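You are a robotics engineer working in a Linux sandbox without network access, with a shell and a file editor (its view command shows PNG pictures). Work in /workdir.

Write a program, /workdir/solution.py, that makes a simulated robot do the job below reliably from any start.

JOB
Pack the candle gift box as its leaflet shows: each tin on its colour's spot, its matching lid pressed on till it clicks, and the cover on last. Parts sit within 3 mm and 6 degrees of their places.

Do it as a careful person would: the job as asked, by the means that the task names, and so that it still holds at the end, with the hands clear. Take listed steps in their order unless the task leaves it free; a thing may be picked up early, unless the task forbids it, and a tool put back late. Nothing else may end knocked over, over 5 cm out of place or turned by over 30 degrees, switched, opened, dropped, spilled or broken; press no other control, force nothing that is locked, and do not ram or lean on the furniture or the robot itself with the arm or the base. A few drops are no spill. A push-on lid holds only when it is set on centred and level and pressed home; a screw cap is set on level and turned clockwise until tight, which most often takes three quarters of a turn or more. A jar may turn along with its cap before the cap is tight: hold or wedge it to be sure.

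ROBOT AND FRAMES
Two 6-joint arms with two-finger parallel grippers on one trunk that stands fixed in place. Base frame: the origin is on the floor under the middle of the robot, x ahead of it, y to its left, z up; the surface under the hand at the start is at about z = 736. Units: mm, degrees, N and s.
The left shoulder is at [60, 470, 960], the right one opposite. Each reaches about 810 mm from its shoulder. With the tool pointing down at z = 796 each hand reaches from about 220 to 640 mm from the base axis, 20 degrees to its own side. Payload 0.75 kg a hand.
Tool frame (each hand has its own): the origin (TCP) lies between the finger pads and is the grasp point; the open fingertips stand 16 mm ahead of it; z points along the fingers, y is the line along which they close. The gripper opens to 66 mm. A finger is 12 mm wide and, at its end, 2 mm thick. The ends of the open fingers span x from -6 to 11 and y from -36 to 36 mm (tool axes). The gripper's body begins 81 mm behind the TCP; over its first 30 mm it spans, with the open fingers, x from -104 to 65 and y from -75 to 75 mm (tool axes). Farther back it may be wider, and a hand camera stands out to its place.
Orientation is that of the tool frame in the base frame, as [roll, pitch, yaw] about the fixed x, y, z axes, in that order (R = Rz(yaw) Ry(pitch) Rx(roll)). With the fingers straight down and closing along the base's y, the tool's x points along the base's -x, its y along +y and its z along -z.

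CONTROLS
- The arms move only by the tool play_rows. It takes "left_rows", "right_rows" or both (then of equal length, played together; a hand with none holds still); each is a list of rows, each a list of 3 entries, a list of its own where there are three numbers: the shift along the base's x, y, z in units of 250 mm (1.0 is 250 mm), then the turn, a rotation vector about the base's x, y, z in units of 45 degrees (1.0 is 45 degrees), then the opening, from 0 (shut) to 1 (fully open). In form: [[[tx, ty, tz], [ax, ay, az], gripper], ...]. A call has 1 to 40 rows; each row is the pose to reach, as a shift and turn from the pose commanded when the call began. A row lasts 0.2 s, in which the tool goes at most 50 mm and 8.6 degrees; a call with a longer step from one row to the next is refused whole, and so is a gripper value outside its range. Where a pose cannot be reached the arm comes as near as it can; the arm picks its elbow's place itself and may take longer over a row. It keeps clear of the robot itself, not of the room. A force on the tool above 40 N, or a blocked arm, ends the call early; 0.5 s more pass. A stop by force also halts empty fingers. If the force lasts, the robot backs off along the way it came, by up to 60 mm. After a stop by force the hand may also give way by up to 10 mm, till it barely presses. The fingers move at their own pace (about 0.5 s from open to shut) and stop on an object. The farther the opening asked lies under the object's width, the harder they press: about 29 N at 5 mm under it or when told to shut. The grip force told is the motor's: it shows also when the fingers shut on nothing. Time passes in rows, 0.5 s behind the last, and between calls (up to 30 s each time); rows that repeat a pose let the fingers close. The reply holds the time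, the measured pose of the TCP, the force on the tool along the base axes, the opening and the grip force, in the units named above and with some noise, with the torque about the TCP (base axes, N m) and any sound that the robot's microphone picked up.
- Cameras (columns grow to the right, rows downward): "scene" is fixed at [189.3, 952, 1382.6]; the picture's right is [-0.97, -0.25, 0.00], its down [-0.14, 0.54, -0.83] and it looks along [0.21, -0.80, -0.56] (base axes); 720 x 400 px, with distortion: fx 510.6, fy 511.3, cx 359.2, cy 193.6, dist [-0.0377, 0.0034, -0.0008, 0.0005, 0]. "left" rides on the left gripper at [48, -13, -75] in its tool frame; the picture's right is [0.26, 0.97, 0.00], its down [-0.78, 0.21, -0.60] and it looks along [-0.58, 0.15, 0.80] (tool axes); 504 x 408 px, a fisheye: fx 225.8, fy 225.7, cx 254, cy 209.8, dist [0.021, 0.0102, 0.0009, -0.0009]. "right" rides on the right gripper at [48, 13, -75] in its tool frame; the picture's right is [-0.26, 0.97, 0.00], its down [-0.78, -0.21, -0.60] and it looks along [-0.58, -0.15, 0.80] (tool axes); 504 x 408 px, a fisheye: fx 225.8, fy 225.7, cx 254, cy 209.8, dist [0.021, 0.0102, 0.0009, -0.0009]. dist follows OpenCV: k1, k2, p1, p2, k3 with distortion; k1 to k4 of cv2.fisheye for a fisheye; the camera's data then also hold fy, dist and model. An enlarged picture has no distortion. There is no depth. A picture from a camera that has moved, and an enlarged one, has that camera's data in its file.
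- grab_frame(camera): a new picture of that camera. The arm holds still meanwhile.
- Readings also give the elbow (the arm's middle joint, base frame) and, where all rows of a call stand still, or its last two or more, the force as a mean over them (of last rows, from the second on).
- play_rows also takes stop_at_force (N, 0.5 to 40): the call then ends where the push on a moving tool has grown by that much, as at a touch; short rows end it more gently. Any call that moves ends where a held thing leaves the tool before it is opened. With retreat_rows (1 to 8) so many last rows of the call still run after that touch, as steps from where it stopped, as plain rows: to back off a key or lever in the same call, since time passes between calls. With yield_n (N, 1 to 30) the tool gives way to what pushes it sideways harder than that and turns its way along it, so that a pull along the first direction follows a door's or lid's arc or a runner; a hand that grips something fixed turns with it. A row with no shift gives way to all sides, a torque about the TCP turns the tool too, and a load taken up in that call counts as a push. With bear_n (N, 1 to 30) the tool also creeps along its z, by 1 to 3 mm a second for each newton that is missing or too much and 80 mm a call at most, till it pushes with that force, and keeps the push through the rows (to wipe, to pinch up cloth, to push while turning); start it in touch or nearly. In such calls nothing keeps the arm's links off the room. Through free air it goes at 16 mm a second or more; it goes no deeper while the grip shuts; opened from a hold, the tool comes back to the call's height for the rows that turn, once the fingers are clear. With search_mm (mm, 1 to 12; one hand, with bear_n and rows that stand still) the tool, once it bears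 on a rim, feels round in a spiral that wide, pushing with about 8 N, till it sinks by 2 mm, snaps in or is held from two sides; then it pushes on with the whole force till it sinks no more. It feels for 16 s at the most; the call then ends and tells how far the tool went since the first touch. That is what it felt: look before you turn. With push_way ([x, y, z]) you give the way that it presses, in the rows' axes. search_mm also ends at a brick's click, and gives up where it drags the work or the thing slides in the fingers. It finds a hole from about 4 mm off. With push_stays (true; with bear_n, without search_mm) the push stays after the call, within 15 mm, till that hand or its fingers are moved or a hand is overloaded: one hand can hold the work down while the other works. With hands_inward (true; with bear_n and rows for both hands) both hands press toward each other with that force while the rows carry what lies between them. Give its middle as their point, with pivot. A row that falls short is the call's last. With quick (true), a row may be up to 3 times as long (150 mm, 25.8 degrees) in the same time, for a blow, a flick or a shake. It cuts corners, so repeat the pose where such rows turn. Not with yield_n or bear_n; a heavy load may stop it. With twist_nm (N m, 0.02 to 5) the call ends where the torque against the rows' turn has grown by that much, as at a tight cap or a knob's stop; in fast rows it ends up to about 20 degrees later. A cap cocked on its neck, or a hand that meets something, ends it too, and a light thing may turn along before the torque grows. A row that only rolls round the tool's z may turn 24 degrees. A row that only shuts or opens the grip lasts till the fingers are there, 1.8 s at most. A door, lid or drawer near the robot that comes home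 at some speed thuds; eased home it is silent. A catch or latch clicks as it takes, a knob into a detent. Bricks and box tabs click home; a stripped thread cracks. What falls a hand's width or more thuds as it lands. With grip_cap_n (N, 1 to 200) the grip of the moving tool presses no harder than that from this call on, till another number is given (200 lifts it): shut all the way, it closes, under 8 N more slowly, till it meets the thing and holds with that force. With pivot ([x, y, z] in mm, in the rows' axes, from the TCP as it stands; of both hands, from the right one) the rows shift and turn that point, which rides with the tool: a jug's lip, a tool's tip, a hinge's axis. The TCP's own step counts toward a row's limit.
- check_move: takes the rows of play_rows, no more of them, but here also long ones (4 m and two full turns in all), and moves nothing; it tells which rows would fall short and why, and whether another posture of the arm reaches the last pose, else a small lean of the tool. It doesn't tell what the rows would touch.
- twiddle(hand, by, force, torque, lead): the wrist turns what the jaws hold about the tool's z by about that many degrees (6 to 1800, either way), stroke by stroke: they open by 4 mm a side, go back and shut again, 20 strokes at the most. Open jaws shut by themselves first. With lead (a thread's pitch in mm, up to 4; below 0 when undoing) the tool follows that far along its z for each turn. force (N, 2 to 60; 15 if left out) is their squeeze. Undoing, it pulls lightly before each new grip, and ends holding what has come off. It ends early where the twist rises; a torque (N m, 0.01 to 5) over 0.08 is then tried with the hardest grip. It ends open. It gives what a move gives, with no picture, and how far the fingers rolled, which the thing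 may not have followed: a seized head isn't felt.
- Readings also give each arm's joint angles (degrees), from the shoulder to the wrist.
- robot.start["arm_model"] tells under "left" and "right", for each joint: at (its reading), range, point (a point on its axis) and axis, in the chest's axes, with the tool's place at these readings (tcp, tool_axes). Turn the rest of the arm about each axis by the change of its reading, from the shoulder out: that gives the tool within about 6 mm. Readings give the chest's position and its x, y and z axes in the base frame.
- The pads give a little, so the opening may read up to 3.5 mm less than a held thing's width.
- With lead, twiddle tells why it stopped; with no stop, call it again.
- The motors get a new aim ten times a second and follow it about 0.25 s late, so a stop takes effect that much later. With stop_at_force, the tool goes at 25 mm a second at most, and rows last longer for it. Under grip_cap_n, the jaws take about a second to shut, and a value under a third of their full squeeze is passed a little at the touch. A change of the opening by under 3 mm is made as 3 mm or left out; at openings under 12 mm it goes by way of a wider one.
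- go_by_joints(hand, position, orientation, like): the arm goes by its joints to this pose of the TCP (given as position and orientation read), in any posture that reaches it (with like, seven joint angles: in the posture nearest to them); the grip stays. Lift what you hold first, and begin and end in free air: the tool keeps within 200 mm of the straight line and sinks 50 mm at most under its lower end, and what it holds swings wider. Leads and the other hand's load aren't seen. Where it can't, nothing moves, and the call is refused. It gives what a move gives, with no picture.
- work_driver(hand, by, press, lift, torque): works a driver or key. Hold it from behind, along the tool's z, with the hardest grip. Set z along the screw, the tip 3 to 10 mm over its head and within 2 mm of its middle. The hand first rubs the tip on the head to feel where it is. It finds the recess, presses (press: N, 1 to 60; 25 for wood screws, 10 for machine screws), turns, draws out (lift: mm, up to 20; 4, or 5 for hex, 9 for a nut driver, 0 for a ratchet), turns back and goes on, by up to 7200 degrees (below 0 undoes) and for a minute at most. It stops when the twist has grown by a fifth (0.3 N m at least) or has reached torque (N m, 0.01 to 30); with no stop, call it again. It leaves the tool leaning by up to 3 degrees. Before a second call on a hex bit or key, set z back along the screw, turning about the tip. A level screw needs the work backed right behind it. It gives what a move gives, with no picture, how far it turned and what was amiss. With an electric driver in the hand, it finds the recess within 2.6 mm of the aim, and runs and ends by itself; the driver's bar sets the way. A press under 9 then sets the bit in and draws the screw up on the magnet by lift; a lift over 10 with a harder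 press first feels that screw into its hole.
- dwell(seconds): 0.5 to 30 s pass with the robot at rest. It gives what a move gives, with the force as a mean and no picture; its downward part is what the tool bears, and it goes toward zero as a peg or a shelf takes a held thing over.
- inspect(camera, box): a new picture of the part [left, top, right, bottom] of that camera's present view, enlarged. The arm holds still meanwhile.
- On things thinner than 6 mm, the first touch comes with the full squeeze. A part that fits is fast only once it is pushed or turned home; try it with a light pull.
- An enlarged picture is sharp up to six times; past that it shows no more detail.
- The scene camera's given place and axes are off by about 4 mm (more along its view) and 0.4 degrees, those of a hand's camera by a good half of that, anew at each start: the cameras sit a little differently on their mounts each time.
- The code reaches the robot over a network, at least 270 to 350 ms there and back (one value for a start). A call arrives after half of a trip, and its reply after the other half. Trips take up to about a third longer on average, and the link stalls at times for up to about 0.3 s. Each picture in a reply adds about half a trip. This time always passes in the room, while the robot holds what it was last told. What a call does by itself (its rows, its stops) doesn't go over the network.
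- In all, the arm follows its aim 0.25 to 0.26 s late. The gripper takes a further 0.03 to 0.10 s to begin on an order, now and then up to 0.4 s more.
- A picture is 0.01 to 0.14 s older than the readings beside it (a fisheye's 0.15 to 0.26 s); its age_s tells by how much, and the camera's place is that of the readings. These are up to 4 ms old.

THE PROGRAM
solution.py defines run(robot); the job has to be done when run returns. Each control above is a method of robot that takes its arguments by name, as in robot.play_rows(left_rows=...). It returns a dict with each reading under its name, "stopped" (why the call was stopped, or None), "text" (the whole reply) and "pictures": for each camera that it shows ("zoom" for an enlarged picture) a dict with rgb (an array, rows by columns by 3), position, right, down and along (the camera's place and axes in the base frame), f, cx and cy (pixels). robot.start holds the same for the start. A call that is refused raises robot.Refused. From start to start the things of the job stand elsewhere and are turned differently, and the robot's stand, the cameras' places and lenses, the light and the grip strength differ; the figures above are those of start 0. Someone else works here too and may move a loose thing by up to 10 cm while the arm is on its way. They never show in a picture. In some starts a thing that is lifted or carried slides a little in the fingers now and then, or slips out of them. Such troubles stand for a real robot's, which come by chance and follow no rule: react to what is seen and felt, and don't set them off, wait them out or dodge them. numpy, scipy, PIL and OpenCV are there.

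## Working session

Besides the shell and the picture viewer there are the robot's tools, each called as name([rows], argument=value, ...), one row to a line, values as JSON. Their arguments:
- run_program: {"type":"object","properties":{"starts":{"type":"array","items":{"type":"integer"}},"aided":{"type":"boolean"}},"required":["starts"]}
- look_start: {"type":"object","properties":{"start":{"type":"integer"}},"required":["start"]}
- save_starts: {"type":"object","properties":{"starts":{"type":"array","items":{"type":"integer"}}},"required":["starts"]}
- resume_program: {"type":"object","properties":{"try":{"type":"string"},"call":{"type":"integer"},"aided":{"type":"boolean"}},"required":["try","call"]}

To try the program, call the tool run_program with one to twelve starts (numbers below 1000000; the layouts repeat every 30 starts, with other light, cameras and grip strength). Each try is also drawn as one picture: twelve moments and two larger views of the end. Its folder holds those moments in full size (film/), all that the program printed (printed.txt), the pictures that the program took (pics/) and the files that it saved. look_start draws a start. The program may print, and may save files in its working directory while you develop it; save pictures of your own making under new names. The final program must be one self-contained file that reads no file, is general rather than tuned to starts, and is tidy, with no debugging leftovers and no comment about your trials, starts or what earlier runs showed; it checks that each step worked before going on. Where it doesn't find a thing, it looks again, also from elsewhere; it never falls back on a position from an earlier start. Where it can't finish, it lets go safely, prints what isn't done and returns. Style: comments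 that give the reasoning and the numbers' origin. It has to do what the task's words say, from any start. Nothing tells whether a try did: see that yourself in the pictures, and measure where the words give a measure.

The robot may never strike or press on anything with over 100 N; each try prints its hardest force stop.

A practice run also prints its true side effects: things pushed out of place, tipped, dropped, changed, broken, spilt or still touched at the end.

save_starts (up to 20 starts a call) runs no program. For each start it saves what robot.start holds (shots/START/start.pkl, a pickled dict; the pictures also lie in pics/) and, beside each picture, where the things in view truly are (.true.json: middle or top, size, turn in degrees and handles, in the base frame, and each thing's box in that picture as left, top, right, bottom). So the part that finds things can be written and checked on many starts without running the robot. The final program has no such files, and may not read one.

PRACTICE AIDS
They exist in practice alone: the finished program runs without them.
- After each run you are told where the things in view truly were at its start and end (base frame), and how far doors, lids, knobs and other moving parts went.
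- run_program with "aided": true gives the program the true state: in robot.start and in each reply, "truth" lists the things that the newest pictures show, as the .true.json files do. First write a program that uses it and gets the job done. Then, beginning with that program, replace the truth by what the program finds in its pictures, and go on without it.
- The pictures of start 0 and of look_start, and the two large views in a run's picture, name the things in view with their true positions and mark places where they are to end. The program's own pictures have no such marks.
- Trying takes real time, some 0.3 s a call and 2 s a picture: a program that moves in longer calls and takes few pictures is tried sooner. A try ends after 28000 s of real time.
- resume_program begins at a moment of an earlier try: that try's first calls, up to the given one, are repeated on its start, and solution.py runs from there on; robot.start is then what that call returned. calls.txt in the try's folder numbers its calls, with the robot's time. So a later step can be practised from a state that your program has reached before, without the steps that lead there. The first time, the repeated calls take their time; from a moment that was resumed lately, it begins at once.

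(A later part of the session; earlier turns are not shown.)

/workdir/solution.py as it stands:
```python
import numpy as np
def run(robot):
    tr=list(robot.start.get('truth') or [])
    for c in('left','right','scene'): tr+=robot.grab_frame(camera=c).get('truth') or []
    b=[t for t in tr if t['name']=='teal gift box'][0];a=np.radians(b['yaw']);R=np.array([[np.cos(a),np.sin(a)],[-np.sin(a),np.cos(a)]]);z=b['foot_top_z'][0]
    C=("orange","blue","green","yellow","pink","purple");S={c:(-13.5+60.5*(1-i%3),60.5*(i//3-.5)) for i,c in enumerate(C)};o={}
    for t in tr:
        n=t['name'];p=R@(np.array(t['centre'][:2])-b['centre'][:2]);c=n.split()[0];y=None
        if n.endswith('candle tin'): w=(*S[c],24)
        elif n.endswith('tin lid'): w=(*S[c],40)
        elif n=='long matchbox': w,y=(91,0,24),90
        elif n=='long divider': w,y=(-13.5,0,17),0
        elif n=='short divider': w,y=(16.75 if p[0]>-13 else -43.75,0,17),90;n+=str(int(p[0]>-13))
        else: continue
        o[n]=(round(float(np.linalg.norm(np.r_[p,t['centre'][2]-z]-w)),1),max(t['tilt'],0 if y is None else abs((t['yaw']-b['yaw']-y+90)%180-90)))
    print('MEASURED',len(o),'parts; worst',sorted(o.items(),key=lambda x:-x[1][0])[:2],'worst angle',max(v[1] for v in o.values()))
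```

resume_program(try="061_start774275", call=779, aided=true)

```text
start 774275: the program ran to its end; ended at 1458 s after 3 calls; force stops 0; side effects: none; picture: runs/065_start774275/film.png
truly, at the start (base frame, mm): teal gift box middle [539.0, 166.0, 754.0], turned -89.0 degrees; long divider middle [403.0, 417.0, 757.0], turned -88.0 degrees; short divider middle [367.0, 415.0, 757.0], turned -88.0 degrees; short divider middle [331.0, 413.0, 757.0], turned -88.0 degrees; purple candle tin middle [619.0, -80.0, 758.0], turned -130.0 degrees; pink candle tin middle [434.0, -167.0, 758.0], turned -112.0 degrees; yellow candle tin middle [626.0, -171.0, 758.0], turned -81.0 degrees; green candle tin middle [520.0, -86.0, 758.0], turned -80.0 degrees; blue candle tin middle [519.0, -6.0, 758.0], turned -65.0 degrees; orange candle tin middle [523.0, -175.0, 758.0], turned -43.0 degrees; long matchbox middle [373.0, 210.0, 759.0], turned -88.0 degrees; teal box cover middle [519.0, 414.0, 766.0], turned -95.0 degrees; purple tin lid middle [332.0, -9.0, 745.0], turned -87.0 degrees; pink tin lid middle [434.0, -81.0, 745.0], turned -87.0 degrees; yellow tin lid middle [341.0, -171.0, 745.0], turned -95.0 degrees; green tin lid middle [349.0, 84.0, 745.0], turned -61.0 degrees
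truly, at the end (base frame, mm): teal gift box middle [539.0, 167.0, 754.0], turned -89.0 degrees; long divider middle [538.0, 180.0, 755.0], turned -89.0 degrees; short divider middle [539.0, 150.0, 755.0], turned 1.0 degrees; short divider middle [538.0, 210.0, 755.0], turned 1.0 degrees; purple candle tin middle [567.0, 241.0, 761.0], turned -119.0 degrees; pink candle tin middle [569.0, 181.0, 761.0], turned -79.0 degrees; yellow candle tin middle [570.0, 122.0, 761.0], turned -53.0 degrees; green candle tin middle [506.0, 240.0, 761.0], turned -37.0 degrees; blue candle tin middle [509.0, 179.0, 761.0], turned -48.0 degrees; orange candle tin middle [509.0, 120.0, 761.0], turned -16.0 degrees; long matchbox middle [541.0, 77.0, 762.0], turned 1.0 degrees; teal box cover middle [519.0, 414.0, 766.0], turned -95.0 degrees; purple tin lid middle [567.0, 241.0, 778.0], turned -70.0 degrees; pink tin lid middle [569.0, 181.0, 778.0], turned -70.0 degrees; yellow tin lid middle [570.0, 122.0, 778.0], turned -8.0 degrees; green tin lid middle [506.0, 240.0, 778.0], turned -59.0 degrees
MEASURED 14 parts; worst [('yellow candle tin', (1.8, 0)), ('green candle tin', (1.8, 0))] worst angle 0
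```

resume_program(try="061_start150859", call=698, aided=true)

```text
start 150859: the program ran to its end; ended at 1373 s after 3 calls; force stops 0; side effects: none; picture: runs/066_start150859/film.png
truly, at the start (base frame, mm): teal gift box middle [500.0, 192.0, 757.0], turned -90.0 degrees; long divider middle [374.0, 394.0, 760.0], turned -100.0 degrees; short divider middle [339.0, 401.0, 760.0], turned -100.0 degrees; short divider middle [304.0, 407.0, 760.0], turned -100.0 degrees; purple candle tin middle [575.0, -90.0, 762.0], turned -134.0 degrees; pink candle tin middle [402.0, -174.0, 762.0], turned -113.0 degrees; yellow candle tin middle [585.0, -172.0, 762.0], turned -94.0 degrees; green candle tin middle [486.0, -90.0, 762.0], turned -79.0 degrees; blue candle tin middle [487.0, 15.0, 762.0], turned -43.0 degrees; orange candle tin middle [486.0, -174.0, 762.0], turned -45.0 degrees; long matchbox middle [370.0, 185.0, 762.0], turned -81.0 degrees; teal box cover middle [497.0, 424.0, 769.0], turned -90.0 degrees; purple tin lid middle [314.0, 3.0, 748.0], turned -94.0 degrees; pink tin lid middle [402.0, -95.0, 748.0], turned -88.0 degrees; yellow tin lid middle [304.0, -183.0, 748.0], turned -94.0 degrees; green tin lid middle [341.0, 83.0, 748.0], turned -80.0 degrees
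truly, at the end (base frame, mm): teal gift box middle [502.0, 193.0, 757.0], turned -90.0 degrees; long divider middle [502.0, 206.0, 758.0], turned -90.0 degrees; short divider middle [502.0, 176.0, 758.0], turned 0.0 degrees; short divider middle [502.0, 236.0, 758.0], turned 0.0 degrees; purple candle tin middle [532.0, 266.0, 765.0], turned -104.0 degrees; pink candle tin middle [532.0, 207.0, 765.0], turned -83.0 degrees; yellow candle tin middle [533.0, 145.0, 765.0], turned -49.0 degrees; green candle tin middle [472.0, 266.0, 765.0], turned -48.0 degrees; blue candle tin middle [472.0, 207.0, 765.0], turned -28.0 degrees; orange candle tin middle [472.0, 146.0, 765.0], turned -14.0 degrees; long matchbox middle [503.0, 101.0, 765.0], turned 0.0 degrees; teal box cover middle [497.0, 424.0, 769.0], turned -90.0 degrees; purple tin lid middle [532.0, 266.0, 781.0], turned -78.0 degrees; pink tin lid middle [532.0, 207.0, 781.0], turned -57.0 degrees; yellow tin lid middle [533.0, 145.0, 781.0], turned -33.0 degrees; green tin lid middle [472.0, 266.0, 781.0], turned -64.0 degrees
MEASURED 14 parts; worst [('long matchbox', (1.4, 0)), ('yellow candle tin', (1.2, 0))] worst angle 0
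```

resume_program(try="061_start710109", call=667, aided=true)

```text
start 710109: the program ran to its end; ended at 1236 s after 3 calls; force stops 0; side effects: none; picture: runs/067_start710109/film.png
truly, at the start (base frame, mm): teal gift box middle [455.0, 134.0, 755.0], turned -89.0 degrees; long divider middle [429.0, 380.0, 758.0], turned -89.0 degrees; short divider middle [393.0, 380.0, 758.0], turned -89.0 degrees; short divider middle [357.0, 379.0, 758.0], turned -89.0 degrees; purple candle tin middle [575.0, -120.0, 760.0], turned -133.0 degrees; pink candle tin middle [400.0, -189.0, 760.0], turned -110.0 degrees; yellow candle tin middle [599.0, -210.0, 760.0], turned -110.0 degrees; green candle tin middle [480.0, -110.0, 760.0], turned -90.0 degrees; blue candle tin middle [505.0, -31.0, 760.0], turned -62.0 degrees; orange candle tin middle [508.0, -205.0, 760.0], turned -49.0 degrees; long matchbox middle [356.0, 193.0, 760.0], turned -84.0 degrees; teal box cover middle [531.0, 397.0, 767.0], turned -93.0 degrees; purple tin lid middle [324.0, -27.0, 746.0], turned -80.0 degrees; pink tin lid middle [396.0, -99.0, 746.0], turned -90.0 degrees; yellow tin lid middle [292.0, -185.0, 746.0], turned -98.0 degrees; green tin lid middle [305.0, 83.0, 746.0], turned -96.0 degrees
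truly, at the end (base frame, mm): teal gift box middle [457.0, 131.0, 755.0], turned -89.0 degrees; long divider middle [457.0, 145.0, 756.0], turned -89.0 degrees; short divider middle [457.0, 115.0, 756.0], turned 1.0 degrees; short divider middle [457.0, 175.0, 756.0], turned 1.0 degrees; purple candle tin middle [486.0, 205.0, 763.0], turned -87.0 degrees; pink candle tin middle [486.0, 146.0, 763.0], turned -80.0 degrees; yellow candle tin middle [489.0, 85.0, 763.0], turned -47.0 degrees; green candle tin middle [426.0, 205.0, 763.0], turned -58.0 degrees; blue candle tin middle [428.0, 145.0, 763.0], turned -61.0 degrees; orange candle tin middle [427.0, 84.0, 763.0], turned -17.0 degrees; long matchbox middle [459.0, 41.0, 763.0], turned 1.0 degrees; teal box cover middle [531.0, 397.0, 767.0], turned -93.0 degrees; purple tin lid middle [486.0, 205.0, 779.0], turned -64.0 degrees; pink tin lid middle [486.0, 146.0, 779.0], turned -58.0 degrees; yellow tin lid middle [489.0, 85.0, 779.0], turned -8.0 degrees; green tin lid middle [426.0, 205.0, 779.0], turned -95.0 degrees
MEASURED 14 parts; worst [('blue candle tin', (1.8, 0)), ('pink candle tin', (1.4, 0))] worst angle 0
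```

resume_program(try="061_start212492", call=644, aided=true)

```text
start 212492: the program ran to its end; ended at 1298 s after 3 calls; force stops 0; side effects: none; picture: runs/068_start212492/film.png
truly, at the start (base frame, mm): teal gift box middle [459.0, 147.0, 749.0], turned -94.0 degrees; long divider middle [371.0, 426.0, 751.0], turned -90.0 degrees; short divider middle [335.0, 426.0, 751.0], turned -90.0 degrees; short divider middle [299.0, 426.0, 751.0], turned -90.0 degrees; purple candle tin middle [552.0, -107.0, 753.0], turned -132.0 degrees; pink candle tin middle [378.0, -186.0, 753.0], turned -118.0 degrees; yellow candle tin middle [648.0, -174.0, 753.0], turned -73.0 degrees; green candle tin middle [468.0, -105.0, 753.0], turned -81.0 degrees; blue candle tin middle [489.0, -20.0, 753.0], turned -52.0 degrees; orange candle tin middle [472.0, -192.0, 753.0], turned -39.0 degrees; long matchbox middle [335.0, 194.0, 753.0], turned -98.0 degrees; teal box cover middle [484.0, 402.0, 761.0], turned -86.0 degrees; purple tin lid middle [295.0, -10.0, 739.0], turned -89.0 degrees; pink tin lid middle [372.0, -88.0, 739.0], turned -89.0 degrees; yellow tin lid middle [289.0, -187.0, 739.0], turned -94.0 degrees; green tin lid middle [284.0, 91.0, 739.0], turned -100.0 degrees
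truly, at the end (base frame, mm): teal gift box middle [459.0, 148.0, 749.0], turned -95.0 degrees; long divider middle [460.0, 161.0, 749.0], turned -95.0 degrees; short divider middle [457.0, 131.0, 749.0], turned -4.0 degrees; short divider middle [463.0, 191.0, 749.0], turned -5.0 degrees; purple candle tin middle [494.0, 219.0, 756.0], turned -107.0 degrees; pink candle tin middle [490.0, 158.0, 756.0], turned -93.0 degrees; yellow candle tin middle [485.0, 98.0, 756.0], turned -18.0 degrees; green candle tin middle [435.0, 223.0, 756.0], turned -57.0 degrees; blue candle tin middle [430.0, 163.0, 756.0], turned -41.0 degrees; orange candle tin middle [424.0, 104.0, 756.0], turned -14.0 degrees; long matchbox middle [451.0, 56.0, 756.0], turned -5.0 degrees; teal box cover middle [484.0, 402.0, 761.0], turned -86.0 degrees; purple tin lid middle [494.0, 219.0, 772.0], turned -63.0 degrees; pink tin lid middle [490.0, 158.0, 772.0], turned -79.0 degrees; yellow tin lid middle [485.0, 98.0, 772.0], turned -39.0 degrees; green tin lid middle [435.0, 223.0, 772.0], turned -89.0 degrees
MEASURED 14 parts; worst [('purple candle tin', (1.6, 0)), ('purple tin lid', (1.6, 0))] worst angle 1.0
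```

resume_program(try="061_start457628", call=661, aided=true)

```text
start 457628: the program ran to its end; ended at 1268 s after 3 calls; force stops 0; side effects: none; picture: runs/069_start457628/film.png
truly, at the start (base frame, mm): teal gift box middle [440.0, 208.0, 749.0], turned -84.0 degrees; long divider middle [351.0, 431.0, 752.0], turned -93.0 degrees; short divider middle [315.0, 432.0, 752.0], turned -93.0 degrees; short divider middle [279.0, 434.0, 752.0], turned -93.0 degrees; purple candle tin middle [591.0, -32.0, 754.0], turned -128.0 degrees; pink candle tin middle [412.0, -134.0, 754.0], turned -108.0 degrees; yellow candle tin middle [606.0, -129.0, 754.0], turned -96.0 degrees; green candle tin middle [488.0, -43.0, 754.0], turned -74.0 degrees; blue candle tin middle [482.0, 46.0, 754.0], turned -46.0 degrees; orange candle tin middle [496.0, -127.0, 754.0], turned -40.0 degrees; long matchbox middle [330.0, 220.0, 754.0], turned -81.0 degrees; teal box cover middle [460.0, 470.0, 761.0], turned -85.0 degrees; purple tin lid middle [315.0, 38.0, 740.0], turned -81.0 degrees; pink tin lid middle [399.0, -52.0, 740.0], turned -80.0 degrees; yellow tin lid middle [324.0, -132.0, 740.0], turned -91.0 degrees; green tin lid middle [322.0, 112.0, 740.0], turned -89.0 degrees
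truly, at the end (base frame, mm): teal gift box middle [440.0, 208.0, 749.0], turned -83.0 degrees; long divider middle [438.0, 221.0, 750.0], turned -83.0 degrees; short divider middle [441.0, 191.0, 750.0], turned 6.0 degrees; short divider middle [435.0, 251.0, 750.0], turned 6.0 degrees; purple candle tin middle [461.0, 286.0, 757.0], turned -92.0 degrees; pink candle tin middle [467.0, 225.0, 757.0], turned -56.0 degrees; yellow candle tin middle [474.0, 166.0, 757.0], turned -60.0 degrees; green candle tin middle [401.0, 279.0, 757.0], turned -83.0 degrees; blue candle tin middle [409.0, 218.0, 757.0], turned -39.0 degrees; orange candle tin middle [415.0, 158.0, 757.0], turned -32.0 degrees; long matchbox middle [451.0, 117.0, 757.0], turned 6.0 degrees; teal box cover middle [460.0, 470.0, 761.0], turned -85.0 degrees; purple tin lid middle [461.0, 286.0, 773.0], turned -47.0 degrees; pink tin lid middle [467.0, 225.0, 773.0], turned -134.0 degrees; yellow tin lid middle [474.0, 166.0, 773.0], turned -10.0 degrees; green tin lid middle [401.0, 279.0, 773.0], turned -67.0 degrees
MEASURED 14 parts; worst [('yellow candle tin', (2.0, 0)), ('yellow tin lid', (2.0, 0))] worst angle 1.0
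```

resume_program(try="061_start872096", call=719, aided=true)

```text
start 872096: the program ran to its end; ended at 1367 s after 3 calls; force stops 0; side effects: none; picture: runs/070_start872096/film.png
truly, at the start (base frame, mm): teal gift box middle [502.0, 154.0, 764.0], turned -93.0 degrees; long divider middle [408.0, 410.0, 766.0], turned -91.0 degrees; short divider middle [372.0, 410.0, 766.0], turned -91.0 degrees; short divider middle [336.0, 411.0, 766.0], turned -91.0 degrees; purple candle tin middle [558.0, -120.0, 768.0], turned -131.0 degrees; pink candle tin middle [380.0, -199.0, 768.0], turned -117.0 degrees; yellow candle tin middle [568.0, -203.0, 768.0], turned -94.0 degrees; green candle tin middle [469.0, -121.0, 768.0], turned -83.0 degrees; blue candle tin middle [493.0, -29.0, 768.0], turned -73.0 degrees; orange candle tin middle [479.0, -209.0, 768.0], turned -52.0 degrees; long matchbox middle [382.0, 189.0, 768.0], turned -100.0 degrees; teal box cover middle [520.0, 391.0, 776.0], turned -94.0 degrees; purple tin lid middle [294.0, -25.0, 754.0], turned -77.0 degrees; pink tin lid middle [372.0, -100.0, 754.0], turned -95.0 degrees; yellow tin lid middle [278.0, -184.0, 754.0], turned -93.0 degrees; green tin lid middle [301.0, 71.0, 754.0], turned -80.0 degrees
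truly, at the end (base frame, mm): teal gift box middle [504.0, 154.0, 764.0], turned -93.0 degrees; long divider middle [504.0, 167.0, 764.0], turned -93.0 degrees; short divider middle [503.0, 137.0, 764.0], turned -3.0 degrees; short divider middle [506.0, 197.0, 764.0], turned -3.0 degrees; purple candle tin middle [539.0, 227.0, 771.0], turned -87.0 degrees; pink candle tin middle [535.0, 167.0, 771.0], turned -89.0 degrees; yellow candle tin middle [531.0, 107.0, 771.0], turned -64.0 degrees; green candle tin middle [477.0, 230.0, 771.0], turned -69.0 degrees; blue candle tin middle [474.0, 170.0, 771.0], turned -61.0 degrees; orange candle tin middle [471.0, 109.0, 771.0], turned -23.0 degrees; long matchbox middle [498.0, 63.0, 771.0], turned -3.0 degrees; teal box cover middle [520.0, 391.0, 776.0], turned -94.0 degrees; purple tin lid middle [539.0, 227.0, 787.0], turned -66.0 degrees; pink tin lid middle [535.0, 167.0, 787.0], turned -82.0 degrees; yellow tin lid middle [531.0, 107.0, 787.0], turned 12.0 degrees; green tin lid middle [477.0, 230.0, 787.0], turned -84.0 degrees
MEASURED 14 parts; worst [('yellow candle tin', (1.7, 0)), ('yellow tin lid', (1.7, 0))] worst angle 0
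```

resume_program(try="061_start677784", call=652, aided=true)

```text
start 677784: the program ran to its end; ended at 1221 s after 3 calls; force stops 0; side effects: none; picture: runs/071_start677784/film.png
truly, at the start (base frame, mm): teal gift box middle [476.0, 111.0, 752.0], turned -107.0 degrees; long divider middle [419.0, 359.0, 754.0], turned -97.0 degrees; short divider middle [383.0, 363.0, 754.0], turned -97.0 degrees; short divider middle [348.0, 368.0, 754.0], turned -97.0 degrees; purple candle tin middle [543.0, -148.0, 756.0], turned -136.0 degrees; pink candle tin middle [359.0, -220.0, 756.0], turned -122.0 degrees; yellow candle tin middle [608.0, -246.0, 756.0], turned -116.0 degrees; green candle tin middle [460.0, -139.0, 756.0], turned -85.0 degrees; blue candle tin middle [469.0, -56.0, 756.0], turned -68.0 degrees; orange candle tin middle [450.0, -222.0, 756.0], turned -51.0 degrees; long matchbox middle [317.0, 175.0, 756.0], turned -86.0 degrees; teal box cover middle [524.0, 370.0, 764.0], turned -93.0 degrees; purple tin lid middle [308.0, -36.0, 742.0], turned -88.0 degrees; pink tin lid middle [379.0, -127.0, 742.0], turned -96.0 degrees; yellow tin lid middle [275.0, -209.0, 742.0], turned -94.0 degrees; green tin lid middle [331.0, 58.0, 742.0], turned -103.0 degrees
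truly, at the end (base frame, mm): teal gift box middle [477.0, 113.0, 752.0], turned -107.0 degrees; long divider middle [481.0, 127.0, 752.0], turned -107.0 degrees; short divider middle [473.0, 97.0, 752.0], turned -17.0 degrees; short divider middle [491.0, 156.0, 752.0], turned -17.0 degrees; purple candle tin middle [528.0, 174.0, 759.0], turned -96.0 degrees; pink candle tin middle [510.0, 117.0, 759.0], turned -125.0 degrees; yellow candle tin middle [492.0, 58.0, 759.0], turned -105.0 degrees; green candle tin middle [469.0, 194.0, 759.0], turned -61.0 degrees; blue candle tin middle [451.0, 135.0, 759.0], turned -71.0 degrees; orange candle tin middle [433.0, 76.0, 759.0], turned -40.0 degrees; long matchbox middle [449.0, 26.0, 759.0], turned -17.0 degrees; teal box cover middle [524.0, 370.0, 764.0], turned -93.0 degrees; purple tin lid middle [528.0, 174.0, 776.0], turned -76.0 degrees; pink tin lid middle [510.0, 117.0, 776.0], turned -98.0 degrees; yellow tin lid middle [492.0, 58.0, 776.0], turned 157.0 degrees; green tin lid middle [469.0, 194.0, 776.0], turned -105.0 degrees
MEASURED 14 parts; worst [('green tin lid', (1.9, 0)), ('short divider0', (1.7, 0))] worst angle 2
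```

resume_program(try="061_start139440", call=676, aided=true)

```text
start 139440: the program ran to its end; ended at 1289 s after 3 calls; force stops 0; side effects: none; picture: runs/072_start139440/film.png
truly, at the start (base frame, mm): teal gift box middle [539.0, 181.0, 759.0], turned -95.0 degrees; long divider middle [421.0, 411.0, 761.0], turned -88.0 degrees; short divider middle [385.0, 410.0, 761.0], turned -88.0 degrees; short divider middle [349.0, 408.0, 761.0], turned -88.0 degrees; purple candle tin middle [611.0, -94.0, 763.0], turned -132.0 degrees; pink candle tin middle [437.0, -169.0, 763.0], turned -105.0 degrees; yellow candle tin middle [617.0, -186.0, 763.0], turned -102.0 degrees; green candle tin middle [514.0, -87.0, 763.0], turned -93.0 degrees; blue candle tin middle [572.0, -10.0, 763.0], turned -75.0 degrees; orange candle tin middle [523.0, -174.0, 763.0], turned -47.0 degrees; long matchbox middle [369.0, 190.0, 763.0], turned -94.0 degrees; teal box cover middle [564.0, 423.0, 771.0], turned -92.0 degrees; purple tin lid middle [356.0, -8.0, 749.0], turned -87.0 degrees; pink tin lid middle [431.0, -72.0, 749.0], turned -94.0 degrees; yellow tin lid middle [359.0, -168.0, 749.0], turned -85.0 degrees; green tin lid middle [383.0, 85.0, 749.0], turned -95.0 degrees
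truly, at the end (base frame, mm): teal gift box middle [540.0, 180.0, 759.0], turned -95.0 degrees; long divider middle [541.0, 193.0, 759.0], turned -95.0 degrees; short divider middle [539.0, 162.0, 759.0], turned -5.0 degrees; short divider middle [544.0, 223.0, 759.0], turned -5.0 degrees; purple candle tin middle [577.0, 251.0, 766.0], turned -91.0 degrees; pink candle tin middle [572.0, 191.0, 766.0], turned -94.0 degrees; yellow candle tin middle [566.0, 131.0, 766.0], turned -76.0 degrees; green candle tin middle [516.0, 257.0, 766.0], turned -82.0 degrees; blue candle tin middle [511.0, 195.0, 766.0], turned -78.0 degrees; orange candle tin middle [506.0, 135.0, 766.0], turned -23.0 degrees; long matchbox middle [532.0, 89.0, 766.0], turned -5.0 degrees; teal box cover middle [564.0, 423.0, 771.0], turned -92.0 degrees; purple tin lid middle [577.0, 251.0, 782.0], turned -62.0 degrees; pink tin lid middle [572.0, 191.0, 782.0], turned -69.0 degrees; yellow tin lid middle [566.0, 131.0, 782.0], turned 16.0 degrees; green tin lid middle [516.0, 257.0, 782.0], turned -116.0 degrees
MEASURED 14 parts; worst [('short divider1', (1.4, 0)), ('blue candle tin', (1.1, 0))] worst angle 0
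```

resume_program(try="061_start971354", call=636, aided=true)

```text
start 971354: the program ran to its end; ended at 1248 s after 3 calls; force stops 0; side effects: none; picture: runs/073_start971354/film.png
truly, at the start (base frame, mm): teal gift box middle [582.0, -381.0, 766.0], turned -129.0 degrees; long divider middle [649.0, -128.0, 769.0], turned -120.0 degrees; short divider middle [618.0, -110.0, 769.0], turned -120.0 degrees; short divider middle [587.0, -92.0, 769.0], turned -120.0 degrees; purple candle tin middle [488.0, -637.0, 770.0], turned -171.0 degrees; pink candle tin middle [290.0, -586.0, 770.0], turned -156.0 degrees; yellow candle tin middle [424.0, -696.0, 770.0], turned -120.0 degrees; green candle tin middle [415.0, -576.0, 770.0], turned -117.0 degrees; blue candle tin middle [486.0, -519.0, 770.0], turned -103.0 degrees; orange candle tin middle [362.0, -642.0, 770.0], turned -83.0 degrees; long matchbox middle [489.0, -267.0, 771.0], turned -100.0 degrees; teal box cover middle [746.0, -183.0, 778.0], turned -128.0 degrees; purple tin lid middle [318.0, -404.0, 757.0], turned -120.0 degrees; pink tin lid middle [352.0, -516.0, 757.0], turned -120.0 degrees; yellow tin lid middle [221.0, -536.0, 757.0], turned -134.0 degrees; green tin lid middle [401.0, -368.0, 757.0], turned -126.0 degrees
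truly, at the end (base frame, mm): teal gift box middle [579.0, -379.0, 766.0], turned -129.0 degrees; long divider middle [588.0, -369.0, 767.0], turned -129.0 degrees; short divider middle [569.0, -392.0, 767.0], turned 141.0 degrees; short divider middle [607.0, -346.0, 767.0], turned 141.0 degrees; purple candle tin middle [650.0, -341.0, 773.0], turned -148.0 degrees; pink candle tin middle [612.0, -388.0, 773.0], turned -121.0 degrees; yellow candle tin middle [573.0, -434.0, 773.0], turned -79.0 degrees; green candle tin middle [602.0, -304.0, 773.0], turned -82.0 degrees; blue candle tin middle [565.0, -349.0, 773.0], turned -78.0 degrees; orange candle tin middle [526.0, -398.0, 773.0], turned -46.0 degrees; long matchbox middle [521.0, -450.0, 774.0], turned 141.0 degrees; teal box cover middle [746.0, -183.0, 778.0], turned -128.0 degrees; purple tin lid middle [650.0, -341.0, 790.0], turned -129.0 degrees; pink tin lid middle [612.0, -388.0, 790.0], turned -98.0 degrees; yellow tin lid middle [573.0, -434.0, 790.0], turned -8.0 degrees; green tin lid middle [602.0, -304.0, 790.0], turned -109.0 degrees
MEASURED 14 parts; worst [('green candle tin', (1.8, 0)), ('orange candle tin', (1.8, 0))] worst angle 0
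```

```bash
cd /workdir && cp old/final_v5.py solution.py && cmp solution.py runs/061_start169264/solution.py && python -c "import solution; print('restored, identical to the tested file', callable(solution.run))"
grep -n -i -E "note\(|DEV\b|truth|open\(|pickle|start [0-9]|trial|earlier run" solution.py
python - <<'EOF'
import glob,cv2,numpy as np
T=[]
for n in range(62,74):
    d=glob.glob(f'runs/0{n}_*')[0];best=None
    for f in glob.glob(d+'/pics/*left.png')+glob.glob(d+'/pics/*right.png'):
        im=cv2.imread(f);h=cv2.cvtColor(im,cv2.COLOR_BGR2HSV);s=((h[...,0]>125)&(h[...,0]<145)&(h[...,1]>80)&(h[...,2]>80)).sum()
        if best is None or s>best[0]: best=(s,im)
    im=best[1][30:310,70:430].copy();cv2.putText(im,d.split('start')[1],(4,20),0,.7,(0,0,255),2);T.append(im)
cv2.imwrite('tmp/final_contents.png',np.vstack([np.hstack(T[i:i+4]) for i in range(0,12,4)]))
EOF
```

```text
restored, identical to the tested file True
```

View /workdir/tmp/final_contents.png

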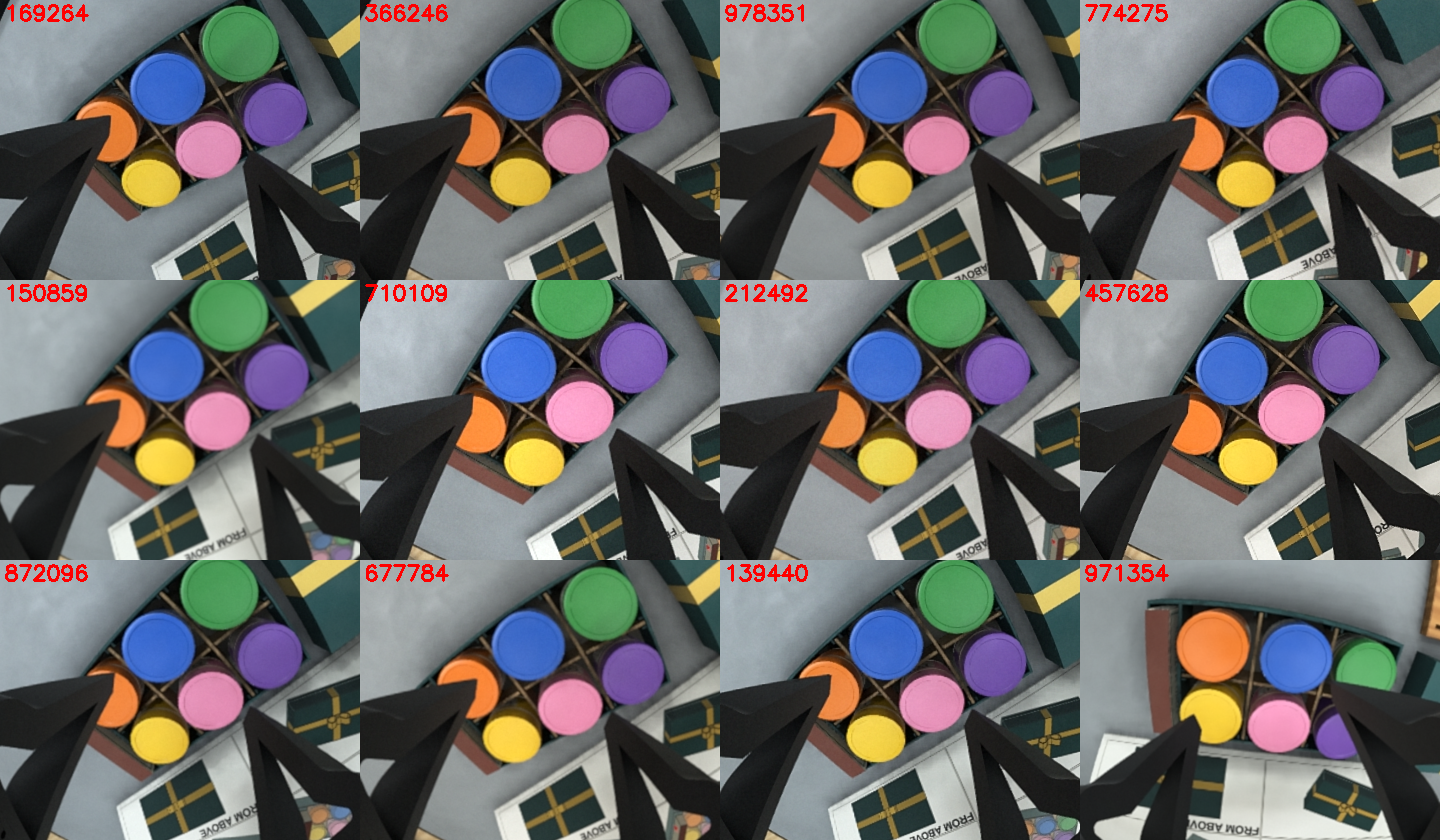

